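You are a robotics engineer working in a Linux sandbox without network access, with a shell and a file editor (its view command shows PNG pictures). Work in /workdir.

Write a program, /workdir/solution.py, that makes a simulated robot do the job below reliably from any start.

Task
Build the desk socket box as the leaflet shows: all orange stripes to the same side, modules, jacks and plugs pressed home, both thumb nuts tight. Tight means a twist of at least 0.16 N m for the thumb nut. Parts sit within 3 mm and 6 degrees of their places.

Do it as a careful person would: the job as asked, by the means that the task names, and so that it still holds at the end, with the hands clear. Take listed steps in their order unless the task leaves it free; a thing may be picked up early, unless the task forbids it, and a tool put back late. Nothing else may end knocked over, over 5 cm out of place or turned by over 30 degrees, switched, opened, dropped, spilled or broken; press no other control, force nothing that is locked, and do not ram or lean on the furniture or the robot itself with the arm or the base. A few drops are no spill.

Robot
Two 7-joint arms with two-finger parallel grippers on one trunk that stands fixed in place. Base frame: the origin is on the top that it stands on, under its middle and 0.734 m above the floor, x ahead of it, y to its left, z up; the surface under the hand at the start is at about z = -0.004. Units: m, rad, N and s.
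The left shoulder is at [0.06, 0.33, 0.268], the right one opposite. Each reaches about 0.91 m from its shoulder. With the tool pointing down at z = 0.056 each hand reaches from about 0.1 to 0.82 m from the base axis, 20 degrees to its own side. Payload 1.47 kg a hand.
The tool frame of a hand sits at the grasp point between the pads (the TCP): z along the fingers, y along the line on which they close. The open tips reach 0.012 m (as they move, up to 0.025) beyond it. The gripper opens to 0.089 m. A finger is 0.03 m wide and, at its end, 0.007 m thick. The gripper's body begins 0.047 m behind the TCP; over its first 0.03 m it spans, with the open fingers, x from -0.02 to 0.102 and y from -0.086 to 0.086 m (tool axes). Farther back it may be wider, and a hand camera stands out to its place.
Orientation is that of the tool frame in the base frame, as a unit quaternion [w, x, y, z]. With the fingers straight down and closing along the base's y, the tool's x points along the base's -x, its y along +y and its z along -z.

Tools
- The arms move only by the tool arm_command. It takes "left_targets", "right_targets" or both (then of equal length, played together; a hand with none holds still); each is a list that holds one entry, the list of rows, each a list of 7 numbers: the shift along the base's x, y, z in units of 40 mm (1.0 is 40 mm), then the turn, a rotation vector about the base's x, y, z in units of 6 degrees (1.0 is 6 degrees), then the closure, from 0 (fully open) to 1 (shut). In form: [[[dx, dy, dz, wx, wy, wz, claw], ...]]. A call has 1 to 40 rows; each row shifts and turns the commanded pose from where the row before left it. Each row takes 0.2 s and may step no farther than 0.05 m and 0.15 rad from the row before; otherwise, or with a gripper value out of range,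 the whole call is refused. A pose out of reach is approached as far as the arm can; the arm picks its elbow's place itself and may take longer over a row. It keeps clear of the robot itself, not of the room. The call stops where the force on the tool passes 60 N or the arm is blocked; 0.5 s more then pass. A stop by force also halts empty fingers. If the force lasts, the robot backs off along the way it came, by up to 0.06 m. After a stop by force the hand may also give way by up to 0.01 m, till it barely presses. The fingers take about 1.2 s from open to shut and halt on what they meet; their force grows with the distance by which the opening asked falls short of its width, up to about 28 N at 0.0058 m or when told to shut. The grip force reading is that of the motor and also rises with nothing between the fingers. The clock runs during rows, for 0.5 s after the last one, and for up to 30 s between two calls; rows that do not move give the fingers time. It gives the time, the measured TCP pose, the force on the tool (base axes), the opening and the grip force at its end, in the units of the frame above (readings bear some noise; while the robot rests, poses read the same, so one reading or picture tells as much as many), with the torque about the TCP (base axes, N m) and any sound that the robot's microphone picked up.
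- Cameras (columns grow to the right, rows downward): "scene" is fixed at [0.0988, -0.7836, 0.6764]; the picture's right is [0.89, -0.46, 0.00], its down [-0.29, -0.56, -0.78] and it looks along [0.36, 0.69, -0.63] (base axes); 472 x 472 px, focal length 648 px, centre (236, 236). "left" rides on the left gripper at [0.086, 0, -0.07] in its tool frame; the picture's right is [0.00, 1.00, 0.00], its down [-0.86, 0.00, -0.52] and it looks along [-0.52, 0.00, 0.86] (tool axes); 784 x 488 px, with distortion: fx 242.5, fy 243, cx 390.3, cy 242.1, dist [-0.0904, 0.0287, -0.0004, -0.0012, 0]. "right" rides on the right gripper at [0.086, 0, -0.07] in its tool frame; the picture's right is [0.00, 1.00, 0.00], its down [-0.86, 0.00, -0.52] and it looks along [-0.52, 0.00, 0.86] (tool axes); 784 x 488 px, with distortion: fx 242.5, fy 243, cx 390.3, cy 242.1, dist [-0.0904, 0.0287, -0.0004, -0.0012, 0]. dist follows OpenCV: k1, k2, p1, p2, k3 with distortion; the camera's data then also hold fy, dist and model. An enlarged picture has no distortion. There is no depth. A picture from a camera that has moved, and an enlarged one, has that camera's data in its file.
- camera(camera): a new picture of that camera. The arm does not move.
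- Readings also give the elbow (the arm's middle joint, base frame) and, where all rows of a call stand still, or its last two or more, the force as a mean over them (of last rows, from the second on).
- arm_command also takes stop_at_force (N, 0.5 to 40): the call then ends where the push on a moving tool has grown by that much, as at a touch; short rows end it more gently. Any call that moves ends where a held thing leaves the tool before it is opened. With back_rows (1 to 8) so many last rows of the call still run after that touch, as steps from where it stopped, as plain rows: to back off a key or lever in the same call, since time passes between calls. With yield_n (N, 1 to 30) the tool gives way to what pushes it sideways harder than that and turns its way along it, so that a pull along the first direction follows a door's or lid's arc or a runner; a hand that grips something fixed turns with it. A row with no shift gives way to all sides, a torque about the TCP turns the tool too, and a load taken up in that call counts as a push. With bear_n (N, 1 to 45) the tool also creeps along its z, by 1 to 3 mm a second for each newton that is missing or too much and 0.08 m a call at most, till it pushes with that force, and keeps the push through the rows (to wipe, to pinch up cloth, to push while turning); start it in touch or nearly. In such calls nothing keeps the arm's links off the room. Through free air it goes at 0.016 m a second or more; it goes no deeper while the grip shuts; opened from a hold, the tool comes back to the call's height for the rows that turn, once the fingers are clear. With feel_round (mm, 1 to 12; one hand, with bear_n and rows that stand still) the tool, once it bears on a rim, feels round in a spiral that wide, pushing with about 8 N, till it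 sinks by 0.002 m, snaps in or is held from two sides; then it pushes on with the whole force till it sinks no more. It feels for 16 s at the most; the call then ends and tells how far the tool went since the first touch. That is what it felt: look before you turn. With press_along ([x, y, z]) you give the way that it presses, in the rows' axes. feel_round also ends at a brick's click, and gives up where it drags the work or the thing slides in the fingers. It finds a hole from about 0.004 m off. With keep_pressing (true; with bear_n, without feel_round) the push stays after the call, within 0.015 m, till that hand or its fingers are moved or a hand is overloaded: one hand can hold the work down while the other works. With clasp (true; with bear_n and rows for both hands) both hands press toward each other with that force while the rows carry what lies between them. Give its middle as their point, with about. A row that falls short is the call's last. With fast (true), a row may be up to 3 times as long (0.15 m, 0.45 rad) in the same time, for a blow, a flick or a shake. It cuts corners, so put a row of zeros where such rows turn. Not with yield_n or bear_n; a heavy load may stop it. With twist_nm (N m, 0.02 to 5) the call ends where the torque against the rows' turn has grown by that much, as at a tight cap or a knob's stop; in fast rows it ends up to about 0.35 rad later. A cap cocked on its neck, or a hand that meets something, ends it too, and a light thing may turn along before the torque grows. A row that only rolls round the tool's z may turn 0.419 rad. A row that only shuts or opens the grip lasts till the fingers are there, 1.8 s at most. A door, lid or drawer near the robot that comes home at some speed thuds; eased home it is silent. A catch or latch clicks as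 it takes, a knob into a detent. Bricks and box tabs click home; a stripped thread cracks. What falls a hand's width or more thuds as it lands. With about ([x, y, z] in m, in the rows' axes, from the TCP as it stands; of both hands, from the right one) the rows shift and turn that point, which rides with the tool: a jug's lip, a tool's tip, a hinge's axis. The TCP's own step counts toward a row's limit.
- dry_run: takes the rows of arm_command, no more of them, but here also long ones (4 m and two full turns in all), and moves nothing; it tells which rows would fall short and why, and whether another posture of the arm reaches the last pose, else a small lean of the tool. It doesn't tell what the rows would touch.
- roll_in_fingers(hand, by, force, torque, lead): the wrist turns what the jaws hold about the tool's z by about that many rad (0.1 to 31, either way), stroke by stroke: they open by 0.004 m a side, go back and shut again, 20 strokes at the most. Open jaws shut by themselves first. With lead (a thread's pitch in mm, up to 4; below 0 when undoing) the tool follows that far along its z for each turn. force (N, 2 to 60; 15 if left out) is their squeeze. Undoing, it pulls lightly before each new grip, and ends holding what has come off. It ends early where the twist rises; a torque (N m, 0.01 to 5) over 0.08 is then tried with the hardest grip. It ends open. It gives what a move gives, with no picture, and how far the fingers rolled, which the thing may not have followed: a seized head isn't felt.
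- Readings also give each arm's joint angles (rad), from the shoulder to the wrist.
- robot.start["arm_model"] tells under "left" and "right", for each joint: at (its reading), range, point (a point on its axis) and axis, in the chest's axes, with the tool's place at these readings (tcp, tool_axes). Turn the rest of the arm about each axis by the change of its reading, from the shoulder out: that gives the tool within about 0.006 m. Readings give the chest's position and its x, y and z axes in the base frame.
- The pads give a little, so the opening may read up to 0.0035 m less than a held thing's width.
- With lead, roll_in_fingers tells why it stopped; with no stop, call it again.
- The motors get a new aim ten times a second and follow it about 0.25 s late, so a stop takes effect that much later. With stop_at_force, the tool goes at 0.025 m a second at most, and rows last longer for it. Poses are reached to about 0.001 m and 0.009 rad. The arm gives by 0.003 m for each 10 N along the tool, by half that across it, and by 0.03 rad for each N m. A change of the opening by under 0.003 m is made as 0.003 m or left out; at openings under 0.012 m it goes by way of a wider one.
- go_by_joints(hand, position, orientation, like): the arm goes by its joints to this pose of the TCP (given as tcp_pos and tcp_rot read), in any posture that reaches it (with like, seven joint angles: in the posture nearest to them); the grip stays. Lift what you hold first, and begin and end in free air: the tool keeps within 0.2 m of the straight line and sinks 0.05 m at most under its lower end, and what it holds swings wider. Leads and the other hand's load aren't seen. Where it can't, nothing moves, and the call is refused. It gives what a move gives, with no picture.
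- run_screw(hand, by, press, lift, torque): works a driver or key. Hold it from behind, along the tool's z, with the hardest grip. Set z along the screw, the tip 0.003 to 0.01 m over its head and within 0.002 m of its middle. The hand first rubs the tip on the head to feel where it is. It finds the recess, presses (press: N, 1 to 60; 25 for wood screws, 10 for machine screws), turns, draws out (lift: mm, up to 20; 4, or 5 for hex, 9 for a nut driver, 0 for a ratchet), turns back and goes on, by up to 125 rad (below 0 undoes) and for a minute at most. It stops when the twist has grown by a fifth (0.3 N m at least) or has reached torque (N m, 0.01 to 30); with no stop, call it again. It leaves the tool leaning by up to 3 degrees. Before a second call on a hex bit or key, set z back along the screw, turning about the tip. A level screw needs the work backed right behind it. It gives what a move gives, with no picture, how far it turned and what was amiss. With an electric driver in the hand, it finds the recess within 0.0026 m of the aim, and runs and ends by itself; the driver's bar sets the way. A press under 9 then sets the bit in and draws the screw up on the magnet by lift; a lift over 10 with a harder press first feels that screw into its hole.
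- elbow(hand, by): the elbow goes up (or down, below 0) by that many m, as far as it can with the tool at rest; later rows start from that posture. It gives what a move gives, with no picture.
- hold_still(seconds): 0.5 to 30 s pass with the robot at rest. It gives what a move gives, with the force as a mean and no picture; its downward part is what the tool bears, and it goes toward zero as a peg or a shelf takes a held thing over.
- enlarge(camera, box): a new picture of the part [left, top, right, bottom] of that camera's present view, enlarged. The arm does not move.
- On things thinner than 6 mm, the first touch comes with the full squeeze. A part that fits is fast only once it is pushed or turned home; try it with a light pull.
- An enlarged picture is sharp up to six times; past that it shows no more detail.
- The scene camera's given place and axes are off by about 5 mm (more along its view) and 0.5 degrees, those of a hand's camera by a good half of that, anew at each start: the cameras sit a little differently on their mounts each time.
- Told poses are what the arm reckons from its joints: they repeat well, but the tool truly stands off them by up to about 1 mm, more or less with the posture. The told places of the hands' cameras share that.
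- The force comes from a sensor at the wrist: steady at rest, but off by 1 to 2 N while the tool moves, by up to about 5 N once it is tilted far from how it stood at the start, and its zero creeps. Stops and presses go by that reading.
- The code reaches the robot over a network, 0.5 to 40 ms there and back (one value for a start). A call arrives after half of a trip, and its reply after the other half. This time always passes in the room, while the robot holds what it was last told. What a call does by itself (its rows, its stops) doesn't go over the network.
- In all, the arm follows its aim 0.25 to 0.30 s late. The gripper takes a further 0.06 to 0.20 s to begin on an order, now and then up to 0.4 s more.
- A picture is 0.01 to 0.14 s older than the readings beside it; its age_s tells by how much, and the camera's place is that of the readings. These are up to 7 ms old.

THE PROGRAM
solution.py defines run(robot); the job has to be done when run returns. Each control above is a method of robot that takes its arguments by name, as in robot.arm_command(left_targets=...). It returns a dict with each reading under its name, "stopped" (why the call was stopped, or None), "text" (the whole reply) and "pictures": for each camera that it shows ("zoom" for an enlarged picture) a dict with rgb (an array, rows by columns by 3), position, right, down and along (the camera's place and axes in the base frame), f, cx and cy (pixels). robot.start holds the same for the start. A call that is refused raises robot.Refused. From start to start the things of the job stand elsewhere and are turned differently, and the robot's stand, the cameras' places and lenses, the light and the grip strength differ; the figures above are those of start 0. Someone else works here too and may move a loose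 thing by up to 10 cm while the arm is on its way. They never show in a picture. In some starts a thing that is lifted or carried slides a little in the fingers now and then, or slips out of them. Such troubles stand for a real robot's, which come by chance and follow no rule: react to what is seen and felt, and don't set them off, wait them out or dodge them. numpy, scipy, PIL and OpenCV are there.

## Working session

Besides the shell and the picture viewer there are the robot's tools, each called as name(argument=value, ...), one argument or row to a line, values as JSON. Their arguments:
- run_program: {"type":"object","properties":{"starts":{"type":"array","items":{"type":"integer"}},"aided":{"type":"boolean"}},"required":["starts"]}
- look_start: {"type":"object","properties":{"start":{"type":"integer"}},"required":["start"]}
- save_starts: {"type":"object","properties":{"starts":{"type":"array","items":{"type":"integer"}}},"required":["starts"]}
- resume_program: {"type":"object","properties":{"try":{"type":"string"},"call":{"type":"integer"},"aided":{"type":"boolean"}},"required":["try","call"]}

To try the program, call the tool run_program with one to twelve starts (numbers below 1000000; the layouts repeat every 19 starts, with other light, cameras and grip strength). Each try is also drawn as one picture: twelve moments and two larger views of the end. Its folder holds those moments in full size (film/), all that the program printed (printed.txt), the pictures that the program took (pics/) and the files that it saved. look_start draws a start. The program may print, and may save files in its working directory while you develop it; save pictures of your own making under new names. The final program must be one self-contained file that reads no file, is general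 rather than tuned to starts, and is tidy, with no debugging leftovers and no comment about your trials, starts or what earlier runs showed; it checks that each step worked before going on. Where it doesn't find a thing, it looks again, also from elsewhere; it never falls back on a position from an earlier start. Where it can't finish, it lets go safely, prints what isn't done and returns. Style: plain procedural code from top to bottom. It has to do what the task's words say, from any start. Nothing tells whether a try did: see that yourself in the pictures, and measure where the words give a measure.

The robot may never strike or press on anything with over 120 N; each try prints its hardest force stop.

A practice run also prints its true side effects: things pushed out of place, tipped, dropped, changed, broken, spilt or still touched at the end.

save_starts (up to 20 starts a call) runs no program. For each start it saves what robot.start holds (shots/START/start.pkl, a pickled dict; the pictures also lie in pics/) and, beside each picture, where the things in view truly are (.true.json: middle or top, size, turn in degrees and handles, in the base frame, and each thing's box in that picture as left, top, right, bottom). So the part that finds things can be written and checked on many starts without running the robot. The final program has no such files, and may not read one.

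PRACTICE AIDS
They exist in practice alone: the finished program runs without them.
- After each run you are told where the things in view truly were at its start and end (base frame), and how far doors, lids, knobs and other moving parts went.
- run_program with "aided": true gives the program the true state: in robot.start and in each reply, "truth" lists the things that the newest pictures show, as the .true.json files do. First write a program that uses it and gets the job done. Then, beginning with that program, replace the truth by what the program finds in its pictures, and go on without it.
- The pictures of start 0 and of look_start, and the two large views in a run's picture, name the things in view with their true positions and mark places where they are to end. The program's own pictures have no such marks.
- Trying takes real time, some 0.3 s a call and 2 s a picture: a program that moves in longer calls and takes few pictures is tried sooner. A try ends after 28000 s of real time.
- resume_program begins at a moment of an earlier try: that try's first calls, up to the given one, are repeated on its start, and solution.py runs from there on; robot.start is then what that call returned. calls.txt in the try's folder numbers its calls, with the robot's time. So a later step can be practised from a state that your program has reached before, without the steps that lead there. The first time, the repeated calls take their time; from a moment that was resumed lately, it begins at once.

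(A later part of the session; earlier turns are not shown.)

```bash
cd /workdir && ls runs | grep 056 && cat runs/056_start167/printed.txt | head -60 && wc -l runs/056_start167/calls.txt && cat dev/P
```

```text
056_start165
056_start166
056_start167
056_start168
056_start169
056_start170
056_start171
056_start172
056_start173
056_start174
056_start175
056_start176
At the switch module: the switch module isn't where it was
At the switch module: the switch module isn't home
At the switch module: the switch module isn't what it seemed
At the white socket module: the switch module hangs on to something
At the white socket module: the white socket module slipped out of the fingers
At the charging module: the switch module isn't where it was
At the switch module: the switch module hangs on to something
At the switch module: found no way to press the switch module
At the switch module: found no way to carry the switch module
At the switch module: the switch module isn't what it seemed
At the switch module: the switch module isn't what it seemed
At the switch module: the switch module isn't what it seemed
At the switch module: the switch module hangs on to something
At the switch module: the switch module isn't what it seemed
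At the switch module: the switch module hangs on to something
At the switch module: the switch module isn't what it seemed
At the switch module: the switch module isn't what it seemed
At the switch module: the switch module isn't what it seemed
Not done: switch module, yellow jack, green jack, purple jack, red jack, end cap, end cap, thumb nut, thumb nut, charger, adaptor, stick light
620 runs/056_start167/calls.txt
#!/usr/bin/env python3
"""P run cols scale call..: sheet of the pictures taken at these calls (works for final builds) -> v/a.png"""
import sys,glob,cv2,numpy as np,os
run=sorted(glob.glob('/workdir/runs/%s*'%sys.argv[1]),key=len)[0]; n=int(sys.argv[2]); k=float(sys.argv[3]); ims=[]
calls=[int(l.split()[0]) for l in open(run+'/calls.txt') if 'enlarge' in l]
files=sorted(glob.glob(run+'/pics/*_zoom.png'),key=lambda f:int(os.path.basename(f).split('_')[0]))
for i in sys.argv[4:]:
    f=files[calls.index(int(i))]; print(i,os.path.basename(f))
    im=cv2.imread(f).astype(float); im=(255*(im/np.percentile(im,99.5)).clip(0,1)**.75).astype(np.uint8)
    im=cv2.resize(im,None,fx=k,fy=k,interpolation=cv2.INTER_AREA); cv2.putText(im,i,(3,16),0,.55,(255,0,255),2); ims.append(im)
while len(ims)%n: ims.append(ims[0]*0)
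cv2.imwrite('/workdir/v/a.png',np.vstack([np.hstack(ims[i:i+n]) for i in range(0,len(ims),n)]))
```

```bash
cd /workdir && head -110 runs/056_start167/calls.txt | cut -c1-220
```

```text
1 2.9 s go_by_joints
2 4.6 s arm_command
3 4.7 s enlarge
4 6.0 s arm_command
5 6.1 s enlarge
6 7.5 s arm_command
7 7.5 s enlarge
8 10.4 s go_by_joints
9 11.1 s arm_command
10 12.7 s arm_command
11 12.7 s enlarge
12 14.1 s arm_command
13 14.1 s enlarge
14 15.5 s arm_command
15 15.5 s enlarge
16 17.5 s go_by_joints
17 19.6 s go_by_joints
18 19.6 s enlarge
19 21.8 s arm_command
20 21.8 s enlarge
21 24.8 s go_by_joints
22 25.6 s arm_command
23 25.6 s enlarge
24 30.7 s arm_command
25 30.7 s enlarge
26 41.6 s go_by_joints
27 42.4 s arm_command
28 42.4 s enlarge
29 47.4 s go_by_joints
30 49.4 s go_by_joints
31 50.1 s arm_command
32 50.1 s enlarge
33 60.0 s go_by_joints
34 61.5 s arm_command
35 61.5 s enlarge
36 71.4 s go_by_joints
37 73.3 s go_by_joints
38 75.8 s go_by_joints
39 77.4 s arm_command
40 77.4 s enlarge
41 85.2 s go_by_joints
42 86.7 s arm_command
43 86.8 s enlarge
44 93.1 s arm_command
45 95.2 s arm_command
46 95.3 s enlarge
47 100.1 s go_by_joints
48 102.1 s go_by_joints
49 102.9 s arm_command
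50 102.9 s enlarge
51 107.8 s go_by_joints
52 109.3 s go_by_joints
53 110.1 s arm_command
54 112.8 s go_by_joints
55 114.3 s arm_command
56 114.4 s enlarge
57 119.7 s go_by_joints
58 121.2 s arm_command
59 123.8 s go_by_joints
60 125.0 s arm_command
61 125.1 s enlarge
62 129.6 s arm_command
63 131.2 s go_by_joints
64 131.9 s arm_command
65 131.9 s enlarge
66 142.0 s go_by_joints
67 142.9 s arm_command
68 142.9 s enlarge
69 146.1 s enlarge
70 150.7 s arm_command
71 152.6 s arm_command
72 153.9 s arm_command
73 154.0 s enlarge
74 154.9 s arm_command
75 157.2 s go_by_joints
76 158.8 s arm_command
77 158.8 s enlarge
78 159.0 s enlarge
79 159.8 s arm_command
80 159.8 s enlarge
81 160.0 s enlarge
82 161.8 s arm_command
83 166.2 s arm_command
84 167.9 s arm_command
85 169.0 s arm_command
86 170.4 s arm_command
87 173.9 s arm_command
88 175.3 s arm_command
89 176.7 s arm_command
90 178.0 s arm_command
91 179.2 s arm_command
92 180.9 s arm_command
93 182.2 s arm_command
94 183.6 s arm_command
95 184.9 s arm_command
96 186.3 s arm_command
97 187.7 s arm_command
98 189.2 s arm_command
99 190.8 s arm_command
100 192.2 s arm_command
101 193.6 s arm_command
102 194.9 s arm_command
103 196.3 s arm_command
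104 197.6 s arm_command
105 199.5 s arm_command
106 201.9 s arm_command
107 203.2 s arm_command
108 204.6 s arm_command
109 205.7 s arm_command
110 206.8 s arm_command
```

```bash
cd /workdir && cat src/87_room.py && sed -n 1,125p src/20_build.py
```

```text
# ---------------------------------------------------------------- making room

def loose_parts(cell):
    return [part for part in cell.parts if part.pose is not None and not part.seated]


def drag_out(cell, part):
    """Sets the finger tips lightly on a part that they can't get round, and draws it toward the open."""
    inspect(cell, go_and_look(cell, centre_of(part), 0.24), part)
    middle, shifts = centre_of(part), np.array([turn(Z * bearing) @ X * 0.035 for bearing in np.arange(0, 360, 15) * DEG])
    ways = np.array([shifted(part.pose, shift * share) for shift in shifts for share in (0.2, 0.5, 1)])
    room = load_gaps(ways, part.shape, np.eye(4), obstacles(cell, part)).reshape(len(shifts), -1).sum(1)
    shift = shifts[np.argmax(room - 0.1 * np.linalg.norm(middle + shifts - (0.35, 0, 0), axis=1))]
    top = pose(turn(Z * np.arctan2(part.pose[1, 0], part.pose[0, 0])), (*middle[:2], top_of(part.shape, part.pose)))
    arm, tool, opening = plan_press(cell, part, np.array([top, shifted(top, shift)]))
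    reach(cell, arm, shifted(tool, Z * 0.04), opening)
    if descend(cell, arm, shifted(tool, -Z * 8 * MM), 3, 0.012)["stopped"]:
        nudge(cell, arm, shift, 2 * MM, bear_n=2.5, press_along=[0, 0, -1])
        log("dragged", part.name, shift, (arm.tool[:3, 3] - tool[:3, 3]) / MM, arm.force)  # dev
        part.pose = shifted(part.pose, (arm.tool[:3, 3] - tool[:3, 3]) * (1, 1, 0))
    rise(cell, arm, 0.06)
    inspect(cell, arm, part)


def move_aside(cell, part):
    try:
        move = plan_move(cell, part, [])
    except Setback:
        drag_out(cell, part)
        raise
    pick(cell, part, move)
    put_down(cell, move.arm, spot_for_load(cell, move.arm))


def movable_parts(cell):
    """The loose parts that lie on the desk."""
    return [part for part in loose_parts(cell) if bottom_of(part.shape, part.pose) < cell.desk + 6 * MM]


def clear_round(cell, place, *keep):
    """Moves one of the parts nearest to a hemmed-in place aside."""
    apart = {part: np.linalg.norm(centre_of(part) - place) for part in movable_parts(cell) if part not in keep}
    if min(apart.values(), default=1) < 0.13:
        move_aside(cell, min(apart, key=lambda part: apart[part] * cell.dice.uniform(1, 1.5)))


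def make_room(cell, part, seats):
    """Tries one of the things that may help where a part can't be carried to its seat."""
    forget_failures(cell)
    if np.isinf(seat_costs(cell, part, seats, grasps_of(part)).min()):
        clear_round(cell, seats[0, :3, 3], part)
    elif part.setbacks % 2:
        clear_round(cell, centre_of(part), part)
    else:
        drag_out(cell, part)


def clear_seat(cell, part, seat):
    """Moves aside what reaches into the room that a part is to take."""
    room = [(cell.housing.pose @ seat, box, 0) for box in part.shape["boxes"]]
    for other in loose_parts(cell):
        if other is not part and other.pose is not None and load_gaps(other.pose[None], other.shape, np.eye(4), room)[0] < 4 * MM:
            move_aside(cell, other)


def cramped(cell, poses):
    """By how much the housing, at each of some poses, is too near the robot for an upright hand to work at ease."""
    spine = spread_over(poses, np.linspace(-STUD, STUD, 7)[:, None] * X * MM)
    posts = [(arm.shoulder, 0.26) for arm in cell.arms] + [(np.zeros(3), 0.16)]
    return np.max([radius - np.linalg.norm((spine - post)[..., :2], axis=2).min(1) for post, radius in posts], 0)


def plan_slide(cell):
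    """The shortest slide that takes the housing into the open: the poses on its way, and the parts that lie in it."""
    start = cell.housing.pose
    steps = np.array([(x, y, 0, 0, 0, yaw) for x, y, _ in grid((-0.17, -0.17, 0), (0.17, 0.17, 0), 0.02) for yaw in np.arange(-24, 25, 6) * DEG])
    ways = np.array([[nudged(start, step * share, start[:3, 3]) for share in np.linspace(0, 1, 6)] for step in steps])
    ends = spread_over(ways[:, -1], np.array([-0.186 * X, 0.186 * X]))[..., :2]
    good = (cramped(cell, ways[:, -1]) < -5 * MM) & ((ends > (0.05, -0.5)) & (ends < (0.52, 0.4))).all((1, 2))
    steps, ways = steps[good], ways[good]
    balls = np.array([(x, 0, 10, 40) for x in np.linspace(-150, 150, 11)] + [(x, y, 5, 12) for x in (-176, 176) for y in (-28, 28)]) * MM

    def meets(boxes):
        gap = gaps(ways.reshape(-1, 4, 4), balls[:, :3], balls[:, 3], boxes).reshape(len(ways), -1)
        return gap[:, 1:].min(1) < np.minimum(gap[:, 0], 8 * MM)

    movable = movable_parts(cell)
    blocked = np.array([meets([(part.pose, box, 0) for box in part.shape["boxes"]]) for part in movable]).reshape(len(movable), len(ways))
    costs = np.linalg.norm(steps * (1, 1, 0, 0, 0, 0.15), axis=1) + 0.05 * blocked.sum(0)
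    costs[meets(solids(cell, cell.housing, *cell.parts))] = np.inf
    if not np.isfinite(costs).any():
        raise Setback("found no better place for the housing")
    best = np.argmin(costs)
    log("slide", steps[best], [part.name for part, hit in zip(movable, blocked[:, best]) if hit])  # dev
    return ways[best], [part for part, hit in zip(movable, blocked[:, best]) if hit]


def slide_housing(cell):
    """Takes the housing by its sides and, bearing its weight, slides it clear of the robot's feet."""
    housing, width = cell.housing, 0.066
    poses, in_the_way = plan_slide(cell)
    cell.reserved = [(t, housing.shape["boxes"][0], 0.015) for t in poses]
    for part in in_the_way:
        move_aside(cell, part)
    cell.reserved = []
    found = [pose(turn(Z * yaw) @ DOWN @ turn(Y * lean * DEG), (x * MM, 0, 0.03)) @ pose(place=-Z * tip_of(width))
             for yaw in (0, np.pi) for lean in (-30, -15, 0, 15) for x in range(-96, 97, 24)]
    grasps = Record(poses=np.array(found), widths=np.full(len(found), width), groups=np.arange(len(found)))
    costs = hold_costs(cell, housing, poses, grasps).max(0) + 15 * np.abs(grasps.poses[:, 0, 3])
    costs[:, hand_gaps(grasps.poses, width, [(part.seat, box, 0) for part in seated_parts(cell) for box in part.shape["boxes"]]) < 3 * MM] = np.inf
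    side, best = np.unravel_index(np.argmin(costs), costs.shape)
    if np.isinf(costs[side, best]):
        clear_round(cell, centre_of(housing))
        raise Setback("found no hold on the housing")
    arm, tools = cell.arms[side], poses @ grasps.poses[best]
    reach(cell, arm, shifted(tools[0], Z * 0.05), width + SPARE)
    housing.rating = SURE
    look_at_seat(cell, arm, grasps.poses[best])
    if off_by(housing.pose, poses[0]) > 5 * MM:
        raise Setback("the housing isn't where it was")
    arrived(arm, descend(cell, arm, tools[0], 6), tools[0])
    set_opening(cell, arm, 0)
    glide(cell, arm, *shifted(tools, Z * 4 * MM), tools[-1], stride=4 * MM, stop_at_force=25)
    log("slid", arm.width, arm.force, off_by(arm.tool, tools[-1]))  # dev
    move_housing(cell, arm.tool @ inverse(grasps.poses[best]))
    set_opening(cell, arm, width + SPARE)
    rise(cell, arm, 0.05)
# ---------------------------------------------------------------- shapes, in millimetres

PAINT = dict(desk=(110, 110, 110), steel=(150, 150, 150), grey=(85, 85, 88), white=(190, 190, 185), black=(38, 38, 38),
             hole=(10, 10, 10), orange=(190, 95, 35), red=(160, 48, 48), blue=(42, 70, 135), yellow=(185, 150, 35),
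             green=(50, 120, 55), purple=(88, 50, 135), brass=(180, 135, 40), wood=(185, 140, 80), pin=(150, 150, 150), print=(190, 190, 185))


def contrast(inside, outside):
    """The change of colour to expect across an edge; zeros where it may go either way."""
    a, b = np.array(PAINT[inside], float), np.array(PAINT[outside], float)
    tint = (a - a.mean()) / (a.mean() + 30) - (b - b.mean()) / (b.mean() + 30)
    if np.linalg.norm(tint) > 0.25:
        return unit(tint) * 1.3
    return np.sign(a.mean() - b.mean()) * np.full(3, 0.45) * (abs(np.log(a.mean() / b.mean())) > 0.8)


def edge(a, b, n1, n2, change, bevel=0.0, printed=False, weight=1.0):
    return dict(a=np.multiply(a, MM), b=np.multiply(b, MM), n1=unit(np.array(n1, float)), n2=unit(np.array(n2, float)),
                contrast=change, bevel=bevel * MM, round=bevel >= 2, printed=printed, weight=weight)


def block(x, y, z, paint, bevel=0.0, behind="desk", weight=1.0):
    """A box from its three spans; a single number stands for a span either way from zero."""
    lo, hi = np.array([(-s, s) if np.isscalar(s) else s for s in (x, y, z)], float).T
    edges, axes = [], np.eye(3)
    for i, s, t in itertools.product(range(3), (-1, 1), (-1, 1)):
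        j, k = (i + 1) % 3, (i + 2) % 3
        if hi[i] - lo[i] > 2 * bevel + 1.5:
            at = (lo + hi) / 2 + (s * axes[j] + t * axes[k]) * (hi - lo) / 2
            half = axes[i] * ((hi[i] - lo[i]) / 2 - bevel - 0.3)
            edges.append(edge(at - half, at + half, s * axes[j], t * axes[k], contrast(paint, behind), bevel, False, weight))
    return dict(boxes=[np.array([lo, hi]) * MM], paints=[paint], edges=edges)


def outline(middle, half, z, sides):
    """Ends and outward direction of each side of a rectangle or regular polygon."""
    angles = (np.arange(sides + 1) + 0.5) * 2 * np.pi / sides
    ring = np.column_stack([np.cos(angles), np.sin(angles)]) * (np.sqrt(2) if sides == 4 else 1) * half + middle
    ring = np.column_stack([ring, np.full(sides + 1, z)])
    return [(a, b, unit(np.cross(b - a, Z))) for a, b in zip(ring, ring[1:])]


def marking(middle, half, z, paint, ground, sides=4, weight=1.0):
    edges = [edge(a, b, Z, out, contrast(paint, ground), 0, True, weight) for a, b, out in outline(middle, half, z, sides)]
    return dict(edges=edges, patches=[(middle, np.broadcast_to(half, 2), z, paint)])


def bore(radius, top, ground, weight):
    """A round hole right through a part."""
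    edges = [edge(a, b, face, out, contrast("hole", ground), 0, True, weight)
             for z, face in ((0, -Z), (top, Z)) for a, b, out in outline((0, 0), radius, z, 12)]
    return dict(marking((0, 0), radius, top, "hole", ground), edges=edges)


def opening(middle, half, z, chamfer, paint, ground, sides=4, weight=1.0):
    """A hole in a top face, with the outer and the inner edge of its chamfer."""
    edges = [edge(a, b, Z, out, np.zeros(3), 0, True, 0.5 * weight) for a, b, out in outline(middle, np.add(half, chamfer), z, sides)]
    edges += [edge(a, b, Z - 1.3 * out, out, contrast(paint, ground), 0, True, weight) for a, b, out in outline(middle, half, z - chamfer, sides)]
    return dict(edges=edges, patches=[(middle, np.broadcast_to(half, 2), z, paint)])


def disc(radius, z, paint, behind="desk", smooth=False):
    """A prism of twelve sides; a smooth one stands for a cylinder."""
    edges = [edge(a, b, face, out, contrast(paint, behind))
             for height, face in zip(z, (-Z, Z)) for a, b, out in outline((0, 0), radius, height, 12)]
    ring = outline((0, 0), radius, z[0], 12)
    edges += [dict(edge(b, b + Z * (z[1] - z[0]), n1, n2, contrast(paint, behind), weight=0.5), round=smooth)
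              for (_, b, n1), (_, _, n2) in zip(ring, ring[1:] + ring[:1])]
    boxes = [np.array([[-a, -b, z[0]], [a, b, z[1]]]) * MM for a, b in radius * np.array([[0.87, 0.5], [0.5, 0.87]])]
    return dict(boxes=boxes, paints=[paint] * 2, edges=edges)


def grid(lo, hi, step):
    """Points evenly spread through a box, about a step apart."""
    counts = np.maximum(1, np.round(np.subtract(hi, lo) / step)).astype(int)
    return np.array(list(itertools.product(*[a + (b - a) * (np.arange(n) + 0.5) / n for a, b, n in zip(lo, hi, counts)])))


def skin_of(boxes, paints, patches, step):
    """Points on a shape's surface, with their normals, paints and weights; printed patches count extra."""
    skin = []
    for box, paint in zip(boxes, paints):
        for axis, end in itertools.product(range(3), (0, 1)):
            face, normal = box.copy(), np.eye(3)[axis] * (2 * end - 1)
            face[:, axis] = box[end, axis]
            points = grid(*face, step)
            area = np.prod(np.delete(box[1] - box[0], axis)) / len(points)
            for p in points:
                covered = ((p + 1e-4 * normal > boxes[:, 0]) & (p + 1e-4 * normal < boxes[:, 1])).all(1).any()
                printed = any((np.abs(p / MM - (*middle, z)) < (*(half + 1), 0.1)).all() for middle, half, z, _ in patches)
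                if not covered and not printed and paint != "pin":
                    skin.append((p, normal, list(PAINT).index(paint), area))
    for middle, half, z, paint in patches:
        points = grid((*(middle - 0.8 * half), z), (*(middle + 0.8 * half), z), step / MM) * MM
        skin += [(p, Z, list(PAINT).index(paint), 3 * np.prod(2 * half * MM) / len(points)) for p in points]
    return dict(zip(("points", "normals", "paints", "areas"), map(np.array, zip(*skin))))


def bulk_of(boxes):
    return np.average(boxes.mean(1), 0, np.prod(boxes[:, 1] - boxes[:, 0], 1))


def rests_of(boxes):
    """The poses in which a solid of these boxes lies steadily on a level top at height zero."""
    faces = np.unique(ConvexHull(np.vstack([corners(*box) for box in boxes])).equations.round(6), axis=0)
    centre, rests = bulk_of(boxes), []
    for normal, offset in zip(faces[:, :3], faces[:, 3]):
        sideways = unit(np.cross(normal, X if abs(normal[0]) < 0.8 else Y))
        axes = np.array([np.cross(sideways, -normal), sideways, -normal])
        feet = centre - (normal @ centre + offset) * normal + 1.2 * MM * np.vstack([axes[:2], -axes[:2]])
        if (feet @ faces[:, :3].T + faces[:, 3]).max() < 1e-5 and -offset - normal @ centre < 0.03:
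            rests.append(pose(axes, (0, 0, -offset)))
    return sorted(rests, key=lambda t: -t[2, 2])


def edge_table(edges):
    return {key: np.array([e[key] for e in edges]) for key in edges[0]}


def shape_of(spacing, *pieces):
    boxes, paints, patches, edges = ([v for piece in pieces for v in piece.get(key, [])] for key in ("boxes", "paints", "patches", "edges"))
    boxes = np.array(boxes)
    lo, hi = boxes[:, 0].min(0), boxes[:, 1].max(0)
    return dict(edges=edge_table(edges), boxes=boxes, spacing=spacing * MM, lo=lo, hi=hi, middle=bulk_of(boxes),
                skin=skin_of(boxes, paints, patches, 2 * spacing * MM), sketch=skin_of(boxes, paints, patches, 3.5 * spacing * MM), rests=rests_of(boxes))
```

```bash
cd /workdir && sed -n 110,160p runs/056_start167/calls.txt | tr '\n' ';' && dev/P 056_start167 3 0.6 73 77 78 80 81 69
```

```text
110 206.8 s arm_command;111 208.3 s arm_command;112 209.9 s arm_command;113 210.0 s enlarge;114 214.6 s arm_command;115 214.6 s enlarge;116 235.4 s arm_command;117 235.4 s enlarge;118 239.1 s enlarge;119 241.8 s arm_command;120 241.8 s enlarge;121 253.5 s go_by_joints;122 254.2 s arm_command;123 256.9 s go_by_joints;124 257.6 s arm_command;125 257.6 s enlarge;126 264.9 s go_by_joints;127 265.7 s arm_command;128 267.3 s go_by_joints;129 268.1 s arm_command;130 268.1 s enlarge;131 289.7 s go_by_joints;132 291.2 s arm_command;133 292.7 s arm_command;134 292.7 s enlarge;135 299.7 s arm_command;136 302.3 s go_by_joints;137 303.7 s go_by_joints;138 304.5 s arm_command;139 304.5 s enlarge;140 314.0 s go_by_joints;141 315.8 s go_by_joints;142 316.6 s arm_command;143 316.6 s enlarge;144 323.1 s go_by_joints;145 325.6 s go_by_joints;146 326.3 s arm_command;147 326.4 s enlarge;148 329.0 s arm_command;149 329.0 s enlarge;150 331.7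 s go_by_joints;151 332.6 s arm_command;152 332.6 s enlarge;153 359.6 s arm_command;154 359.6 s enlarge;155 363.7 s enlarge;156 367.3 s arm_command;157 369.1 s arm_command;158 370.5 s arm_command;159 374.1 s arm_command;160 375.2 s arm_command;73 092_zoom.png
77 097_zoom.png
78 098_zoom.png
80 100_zoom.png
81 101_zoom.png
69 087_zoom.png
```

View /workdir/v/a.png

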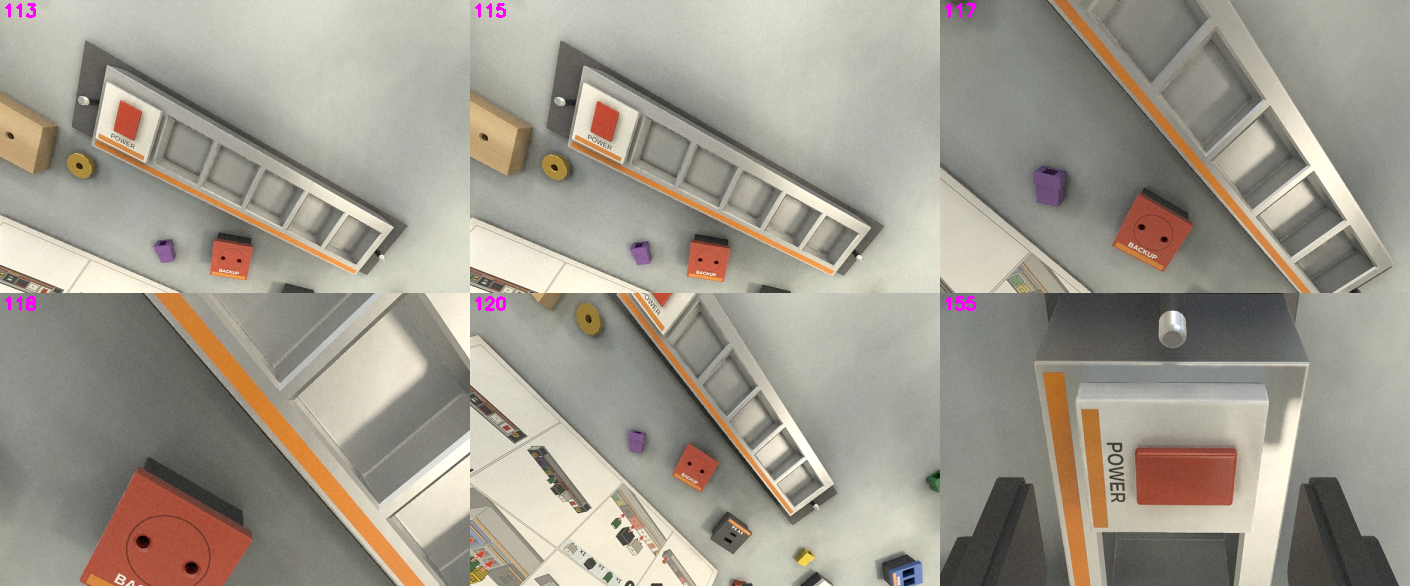

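```bash
cd /workdir && ls runs/056_start167 && ls runs/056_start167/pics | sed -n 150,230p | tr '\n' ' ' && dev/P 056_start167 3 0.6 113 115 117 118 120 155
```

```text
calls.txt
film
film.png
pics
printed.txt
solution.py
321_zoom.png 322_zoom.json 322_zoom.png 338_zoom.json 338_zoom.png 339_zoom.json 339_zoom.png 343_zoom.json 343_zoom.png 347_zoom.json 347_zoom.png 348_zoom.json 348_zoom.png 364_zoom.json 364_zoom.png 365_zoom.json 365_zoom.png 369_zoom.json 369_zoom.png 373_zoom.json 373_zoom.png 374_zoom.json 374_zoom.png 381_zoom.json 381_zoom.png 382_zoom.json 382_zoom.png 387_zoom.json 387_zoom.png 391_zoom.json 391_zoom.png 392_zoom.json 392_zoom.png 410_zoom.json 410_zoom.png 411_zoom.json 411_zoom.png 420_zoom.json 420_zoom.png 422_zoom.json 422_zoom.png 424_zoom.json 424_zoom.png 427_zoom.json 427_zoom.png 428_zoom.json 428_zoom.png 433_zoom.json 433_zoom.png 434_zoom.json 434_zoom.png 438_zoom.json 438_zoom.png 442_zoom.json 442_zoom.png 443_zoom.json 443_zoom.png 451_zoom.json 451_zoom.png 452_zoom.json 452_zoom.png 455_zoom.json 455_zoom.png 458_zoom.json 458_zoom.png 459_zoom.json 459_zoom.png 466_zoom.json 466_zoom.png 471_zoom.json 471_zoom.png 477_zoom.json 477_zoom.png 478_zoom.json 478_zoom.png 481_zoom.json 481_zoom.png 484_zoom.json 484_zoom.png 488_zoom.json 488_zoom.png 113 138_zoom.png
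115 140_zoom.png
117 143_zoom.png
118 144_zoom.png
120 146_zoom.png
155 187_zoom.png
```

View /workdir/v/a.png

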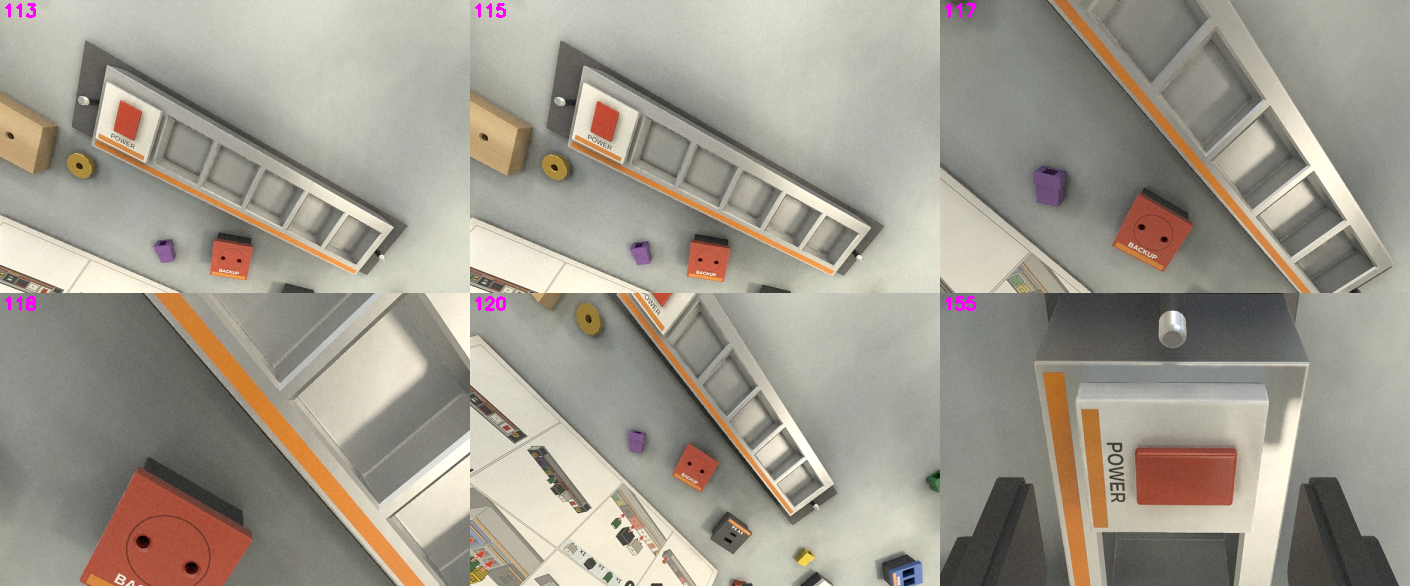

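```bash
cd /workdir && cat dev/build.py dev/e_run.py dev/e_nut.py && cat src/40_arm.py src/50_motion.py | head -270
```

```text
"""build.py [experiment.py] -> dev build with logging; build.py final -> tidy solution.py"""
import glob, sys
final = sys.argv[1:] == ["final"]
parts = [open(f).read().rstrip("\n") for f in sorted(glob.glob("/workdir/src/*.py"))]
if final:
    parts = ["\n".join(l for l in p.split("\n") if not l.endswith("# dev")) for p in parts]
else:
    parts.insert(1, open("/workdir/dev/devlog.py").read())
    parts += [open(f).read() for f in sys.argv[1:]]
open("/workdir/solution.py", "w").write("\n\n\n".join(parts) + "\n")
real_new_cell = new_cell
def new_cell(robot):
    if isinstance(robot, Record): return real_new_cell(robot)
    other = resumed(robot)
    if other:
        for p in other.parts:
            if p.seated and not DEV.get("has_home"): p.home = p.name != "red jack"
        if not DEV.get("has_home") and other.parts[12].pose is not None and other.parts[12].pose[2, 3] > 0.03:
            p = other.parts[12]; p.seated = p.home = True; p.seat = STEPS[3][0][1]
        for p in other.parts:
            if p.seated: p.seat[:3, 3] = min([s[:3, 3] for st in STEPS for _, s in st], key=lambda v: np.linalg.norm(v - p.seat[:3, 3]))
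        return other
    return real_new_cell(Counted(robot))


def dev_end(cell):
    try:
        free_hands(cell)
        arm = go_and_look(cell, apply(cell.housing.pose, Z * 0.05), 0.3)
        view_of(cell, arm, apply(cell.housing.pose, corners((-0.19, -0.04, 0), (0.0, 0.04, 0.1))))
        view_of(cell, arm, apply(cell.housing.pose, corners((0.0, -0.04, 0), (0.19, 0.04, 0.08))))
    except Exception: log(traceback.format_exc())


real_run = run
def run(robot):
    try: real_run(robot)
    except Exception: log(traceback.format_exc()); print("CRASH")
    log("END cpu %.0f" % time.process_time())
real_new_cell = new_cell
def new_cell(robot):
    if isinstance(robot, Record): return real_new_cell(robot)
    other = resumed(robot)
    if other:
        for p in other.parts:
            if p.seated and not DEV.get("has_home"): p.home = p.name != "red jack"
        if not DEV.get("has_home") and other.parts[12].pose is not None and other.parts[12].pose[2, 3] > 0.03:
            p = other.parts[12]; p.seated = p.home = True; p.seat = STEPS[3][0][1]
        for p in other.parts:
            if p.seated: p.seat[:3, 3] = min([s[:3, 3] for st in STEPS for _, s in st], key=lambda v: np.linalg.norm(v - p.seat[:3, 3]))
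        return other
    return real_new_cell(Counted(robot))


def dev_end(cell):
    try:
        free_hands(cell)
        arm = go_and_look(cell, apply(cell.housing.pose, Z * 0.05), 0.3)
        view_of(cell, arm, apply(cell.housing.pose, corners((-0.19, -0.04, 0), (0.0, 0.04, 0.1))))
        view_of(cell, arm, apply(cell.housing.pose, corners((0.0, -0.04, 0), (0.19, 0.04, 0.08))))
    except Exception: log(traceback.format_exc())


real_run = run
def run(robot):
    try: real_run(robot)
    except Exception: log(traceback.format_exc()); print("CRASH")
    log("END cpu %.0f" % time.process_time())
real_nut_height, real_look_at_seat, real_is_in_seat, N = nut_height, look_at_seat, is_in_seat, dict(looks=0, shove=False, deny=0)
def look_at_seat(cell, arm, seat, *ignore):
    view = real_look_at_seat(cell, arm, seat, *ignore)
    if N["shove"]:
        N["shove"] = False; a = cell.dice.uniform(0, 6.3); log("SHOVED", np.cos(a), np.sin(a))
        move_housing(cell, shifted(cell.housing.pose, np.array([np.cos(a), np.sin(a), 0]) * 2.5 * MM))
    return view
def nut_height(cell, arm, nut, seat):
    N["looks"] += 1
    N["shove"] = N["looks"] in (2, 6, 8, 13)
    if N["looks"] in (3, 11):
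        N["deny"] = 2 * (N["looks"] == 11); lose(nut); raise Setback("FORCED loss")
    return real_nut_height(cell, arm, nut, seat)
def is_in_seat(cell, part, seat):
    if N["deny"]:
        N["deny"] -= 1; return False
    return real_is_in_seat(cell, part, seat)
# ---------------------------------------------------------------- the arms

WIDEST = 0.0888
SOLVED = [0, 1, 3, 4, 5, 6]  # the third joint is left as it is; at zero it keeps the elbow up


def new_arm(start, hand):
    model = start["arm_model"][hand]
    chest = pose(np.transpose(start["chest axes"]), start["chest position"])
    axis, point = unit(np.array(model["axis"]) @ chest[:3, :3].T), apply(chest, np.array(model["point"]))
    twist = np.zeros((7, 4, 4))
    twist[:, :3, :3] = np.cross(np.eye(3), axis[:, None])
    twist[:, :3, 3] = np.cross(point, axis)
    tool = chest @ pose(nearest_turn(np.transpose(model["tool_axes"])), model["tcp"])
    bones = [(2, point[1], point[3], 0.085), (3, point[3], point[4], 0.06), (4, point[5] - 0.05 * axis[5], point[5] + 0.05 * axis[5], 0.06),
             (5, point[5], point[6], 0.06), (5, point[6], point[6] - 0.117 * tool[:3, 2], 0.05)]
    balls = [(link, a + (b - a) * s, radius) for link, a, b, radius in bones for s in np.linspace(0, 1, 6)]
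    return Record(hand=hand, side=np.sign(point[0, 1]), at=np.array(model["at"]), range=np.array(model["range"]),
                  axis=axis, point=point, twist=twist, shoulder=point[1], balls=[np.array(v) for v in zip(*balls)],
                  model_tool=tool, opening=WIDEST, held=None, failed=[])


def joint_frames(arm, q):
    """How each link has moved from the model's posture, for a batch of joint angles."""
    angle = (q - arm.at)[..., None, None]
    frames = np.eye(4) + np.sin(angle) * arm.twist + (1 - np.cos(angle)) * (arm.twist @ arm.twist)
    for i in range(1, 7):
        frames[:, i] = frames[:, i - 1] @ frames[:, i]
    return frames


def tools_at(arm, q):
    return joint_frames(arm, q)[:, -1] @ arm.model_tool


def joints_for(arm, targets, seed=None):
    """Joint angles for a batch of tool poses, and how far each stays from a limit; below zero is out of reach."""
    q = np.tile([0, 0.2, 0, 2.2, 0, 0.74, 0], (len(targets), 1))
    if seed is None:
        wrist = targets[:, :3, 3] - 0.25 * targets[:, :3, 2] - arm.shoulder
        q[:, 0] = np.arctan2(wrist[:, 1], wrist[:, 0]) * np.sign(arm.axis[0, 2])
        rest = tools_at(arm, q)[:, :3, :3].transpose(0, 2, 1) @ targets[:, :3, :3]
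        roll = np.arctan2(rest[:, 1, 0] - rest[:, 0, 1], rest[:, 0, 0] + rest[:, 1, 1])
        q[:, 6] = roll * np.sign(arm.axis[6] @ arm.model_tool[:3, 2])
    else:
        q[:] = seed
    live, miss, agility = np.arange(len(q)), np.ones(len(q)), np.zeros(len(q))
    for left in range(15, -1, -1):
        frames = joint_frames(arm, q[live])
        tool = frames[:, -1] @ arm.model_tool
        axes = (frames[..., :3, :3] @ arm.axis[..., None])[..., 0]
        points = (frames[..., :3, :3] @ arm.point[..., None])[..., 0] + frames[..., :3, 3]
        rates = np.concatenate([np.cross(axes, tool[:, None, :3, 3] - points), 0.3 * axes], 2)[:, SOLVED]
        twist = 0.5 * np.cross(tool[:, :3, :3], targets[live, :3, :3], axis=1).sum(2)
        error = np.hstack([targets[live, :3, 3] - tool[:, :3, 3], 0.3 * twist])
        size = np.linalg.norm(error, axis=1)
        normal = rates @ rates.transpose(0, 2, 1)
        q[np.ix_(live, SOLVED)] += np.linalg.solve(normal + (1e-4 + 0.1 * size)[:, None, None] * np.eye(6), rates @ error[..., None])[..., 0]
        done = (size < 0.2 * MM) | (size > 0.97 * miss[live]) & (left < 11) | (left == 0)
        miss[live], agility[live[done]] = size, np.sqrt(np.maximum(np.linalg.eigvalsh(normal[done])[:, 0], 0))
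        live = live[~done]
        if not len(live):
            break
    if seed is None:
        q[:, 6] = wrap(q[:, 6])
    slack = np.minimum(q - arm.range[:, 0], arm.range[:, 1] - q).min(1)
    return q, np.where(miss < 1 * MM, np.minimum(slack, 12 * agility), -1.0)
# ---------------------------------------------------------------- moving

DOWN = np.diag([-1.0, 1.0, -1.0])
BERTH = 0.016  # how far a travelling arm keeps off things
CLUTTER = 0.055  # how high a thing may stand that has been moved unseen


class Setback(Exception):
    """A step didn't go as planned."""


def note(cell, reply):
    """Takes over the readings of a reply, and what was heard; a pop, as of a part coming out, voids the snaps before it."""
    for arm in cell.arms:
        read = {key[len(arm.hand) + 1:]: np.array(value) for key, value in reply.items() if key.startswith(arm.hand + "_")}
        arm.tool = pose(Rotation.from_quat(np.roll(read["tcp_rot"], -1)).as_matrix(), read["tcp_pos"])
        arm.q, arm.force, arm.moment, arm.width = read["joint angles"], read["force"], read["moment"], float(read["gripper_width"])
    sounds = "".join(text for text in reply["text"].splitlines() if text.startswith("heard"))
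    cell.heard = (cell.heard + sounds).split("pop")[-1]
    log(reply)  # dev
    for arm in cell.arms:
        if arm.held and arm.width < arm.grip_width - 6 * MM:
            part, arm.held = arm.held, None
            part.last_seen = arm.tool[:3, 3] * (1, 1, 0)
            raise Setback("the %s slipped out of the fingers" % part.name)
    return reply


def rows_through(start, poses, opening, stride, swing=0.145):
    """Rows for straight lines through the poses, in steps of at most a stride and a swing."""
    rows = []
    for a, b in zip([start, *poses], poses):
        shift, spin = b[:3, 3] - a[:3, 3], turn_between(a, b)
        count = int(max(np.linalg.norm(shift) / stride, np.linalg.norm(spin) / swing)) + 1
        rows += [[*(shift / count / 0.04), *(spin / count / (6 * DEG)), claw_for(opening)]] * count
    return [[float(v) for v in row] for row in rows]


def claw_for(opening):
    return float(np.clip(1 - opening / WIDEST, 0, 1))


def command(cell, arm, rows, **options):
    for first in range(0, len(rows), 40):
        reply = note(cell, cell.robot.arm_command(**{arm.hand + "_targets": [rows[first:first + 40]]}, **options))
        if reply["stopped"]:
            break
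    return reply


def stay(cell, arm, count, **options):
    return command(cell, arm, [[0.0] * 6 + [claw_for(arm.opening)]] * count, **options)


def nudge(cell, arm, shift, stride, **options):
    """Shifts the commanded pose, wherever a load has pushed the tool."""
    return command(cell, arm, rows_through(pose(), [pose(place=shift)], arm.opening, stride), **options)


def set_opening(cell, arm, opening):
    if abs(opening - arm.opening) > 1e-4:
        arm.opening = opening
        stay(cell, arm, 1)


def glide(cell, arm, *poses, stride=0.045, **options):
    return command(cell, arm, rows_through(arm.tool, poses, arm.opening, stride), **options)


def off_by(a, b):
    """A distance between two poses, in which a radian counts as ten centimetres."""
    return np.linalg.norm(a[:3, 3] - b[:3, 3]) + 0.1 * np.linalg.norm(turn_between(a, b))


def line(a, b, count):
    """Poses on the straight way from a to b."""
    spin = turn_between(a, b)
    return np.array([pose(turn(spin * s) @ a[:3, :3], a[:3, 3] * (1 - s) + b[:3, 3] * s) for s in np.linspace(0, 1, count)])


def room_on(arm, tools, q, boxes, opening):
    """The least gap of the arm, the hand and its load at each of some poses."""
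    gap = np.minimum(np.min([hand_gaps(tools, w, boxes) for w in {arm.width, opening}], 0), arm_gaps(arm, q, boxes))
    return np.minimum(gap, load_gaps(tools, arm.held.shape, arm.in_hand, boxes)) if arm.held else gap


def keeps_clear(arm, tools, q, boxes, opening):
    """Whether the arm and its load stay off everything on a way; near its ends, as far off as they are there."""
    gap = room_on(arm, tools, q, boxes, opening)
    gone = 0.1 * np.cumsum([0] + [off_by(a, b) for a, b in zip(tools, tools[1:])])
    return (gap >= np.minimum(BERTH, np.minimum(gap[0] + gone, gap[-1] + gone[-1] - gone) - 2 * MM)).all()


def swings_clear(arm, a, b, boxes, opening):
    """Whether the joints can turn evenly from one posture to another, with the tool near the straight line."""
    q = np.linspace(a, b, int(np.abs(b - a).max() / 0.04) + 2)
    tools = tools_at(arm, q)
    stray = tools[:, :3, 3] - np.linspace(tools[0, :3, 3], tools[-1, :3, 3], len(q))
    return np.linalg.norm(stray, axis=1).max() < 0.17 and stray[:, 2].min() > -0.04 and keeps_clear(arm, tools, q, boxes, opening)


def lifts(arm, t, q, boxes, opening):
    """Poses straight over t that the arm gets to from there, and their joint angles."""
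    tools = np.array([shifted(t, Z * height) for height in np.arange(0, 0.34, 0.015)])
    joints, slack = joints_for(arm, tools, q)
    gap = room_on(arm, tools, joints, boxes, opening)
    good = np.logical_and.accumulate((slack > min(0.03, max(slack[0] - 0.01, -0.5))) & (gap > min(0, gap[0] - 2 * MM)))
    return tools[good], joints[good]


def way(cell, arm, target, q, boxes, opening, floor):
    """The quickest clear way to the target: straight up, across by the joints from stop to stop, straight down."""
    places = [arm.shoulder * (1, 1, 0) + turn(Z * -arm.side * bearing) @ (radius, 0, height)
              for bearing in np.arange(-1.2, 1.6, 0.45) for radius in (0.25, 0.34, 0.45) for height in (0.2, 0.37)]
    vias = joints_for(arm, np.array([pose(DOWN, place) for place in places]))[0]
    vias[:, 6] = (arm.q[6] + q[6]) / 2
    ups, downs = lifts(arm, arm.tool, arm.q, boxes, opening), lifts(arm, target, q, boxes, opening)
    stops, joints = (np.concatenate(lists) for lists in zip(ups, (tools_at(arm, vias), vias), downs))
    good = room_on(arm, stops, joints, [floor], opening) > BERTH - 4 * MM
    good[len(ups[0]):][:len(vias)] = room_on(arm, tools_at(arm, vias), vias, boxes, opening) > BERTH
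    times = np.zeros((len(stops) + 2,) * 2)
    times[:-2, :-2] = (1 + np.abs(joints[:, None] - joints).max(2) + 0.2 * cell.dice.random(len(stops))) * good * good[:, None]
    times[-2, :len(ups[0])] = 0.01 + 5 * (ups[0][:, 2, 3] - arm.tool[2, 3])
    times[len(stops) - len(downs[0]):-2, -1] = 0.01 + 5 * (downs[0][:, 2, 3] - target[2, 3])
    checked = set()
    for _ in range(400):
        before, path = dijkstra(times, indices=len(stops), return_predecessors=True)[1], [len(stops) + 1]
        while path[0] >= 0:
            path.insert(0, before[path[0]])
        path = path[2:-1]
        if not path:
            break
        for a, b in zip(path, path[1:]):
            if (a, b) not in checked and not swings_clear(arm, joints[a], joints[b], boxes + [floor], opening):
                times[np.ix_(*[np.nonzero(np.linalg.norm(stops[:, :3, 3] - stops[i, :3, 3], axis=1) < 0.02)[0] for i in (a, b)])] = 0
                break
            checked.add((a, b))
        else:
            return stops[path], joints[path]
    arm.failed.append(target)
    raise Setback("found no clear way for the %s arm" % arm.hand)


def by_joints(cell, arm, target, q):
    """Goes to a posture by the joints; where the robot refuses that, half the way first, and a short way by rows."""
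    quaternion = np.roll(Rotation.from_matrix(target[:3, :3]).as_quat(), 1)
    try:
        reply = note(cell, cell.robot.go_by_joints(hand=arm.hand, position=target[:3, 3].tolist(), orientation=quaternion.tolist(), like=q.tolist()))
    except cell.robot.Refused:
        log("refused", arm.hand, "from", arm.tool[:3, 3], arm.q, "to", target[:3, 3], q, traceback.format_exc().split("\n")[-2])  # dev
        half = (arm.q + q) / 2
        if np.abs(q - arm.q).max() > 0.6:
            by_joints(cell, arm, tools_at(arm, half[None])[0], half)
            if np.abs(q - arm.q).max() < 1.6 * np.abs(q - half).max():
                return by_joints(cell, arm, target, q)
        rows = rows_through(arm.tool, [tools_at(arm, half[None])[0], target], arm.opening, 0.045)
        reply = cell.robot.dry_run(**{arm.hand + "_targets": [rows[:40]]})
        log("by rows", len(rows), reply["text"][-80:])  # dev
        if "would fall short" not in reply["text"]:
            reply = command(cell, arm, rows)
    arrived(arm, reply, target)


def arrived(arm, reply, target, within=6 * MM):
    if reply["stopped"] or off_by(arm.tool, target) > within:
        arm.failed.append(target)
        raise Setback("the %s arm didn't arrive: %s" % (arm.hand, reply["stopped"]))


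def travel(cell, arm, target, opening=None):
    """Takes the tool to a pose in free air, and then sets the opening of empty fingers."""
    q, slack = joints_for(arm, target[None])
    if slack[0] < 0:
        raise Setback("a pose is out of the %s arm's reach" % arm.hand)
    opening = arm.opening if opening is None else opening
    width, other = arm.width if arm.held else opening, other_of(cell, arm)
    boxes, floor = obstacles(cell) + arm_solids(other, other.q) + [desk_top(cell, 0)], desk_top(cell, CLUTTER)
    far = bool(np.linalg.norm(arm.tool[:2, 3] - target[:2, 3]) > 0.03)
    straight = line(arm.tool, target, 16), np.linspace(arm.q, q[0], 16)
    if np.abs(q[0] - arm.q).max() > 0.5 or far and room_on(arm, *straight, [floor], width).min() < 0 or not keeps_clear(arm, *straight, boxes, width):
        stops, joints = way(cell, arm, target, q[0], boxes, width, floor)
        if stops[0][2, 3] > arm.tool[2, 3] + 4 * MM:
            arrived(arm, glide(cell, arm, stops[0]), stops[0])
        for stop, angles in zip(stops[1:], joints[1:]):
            by_joints(cell, arm, stop, angles)
        log("travel", arm.hand, len(stops), "level", stops[-1][2, 3], "planned", joints[-1], "off", np.abs(arm.q - joints[-1]).max())  # dev
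    if off_by(arm.tool, target) > 1 * MM or opening != arm.opening:
        arm.opening = opening
        arrived(arm, glide(cell, arm, target), target)
```

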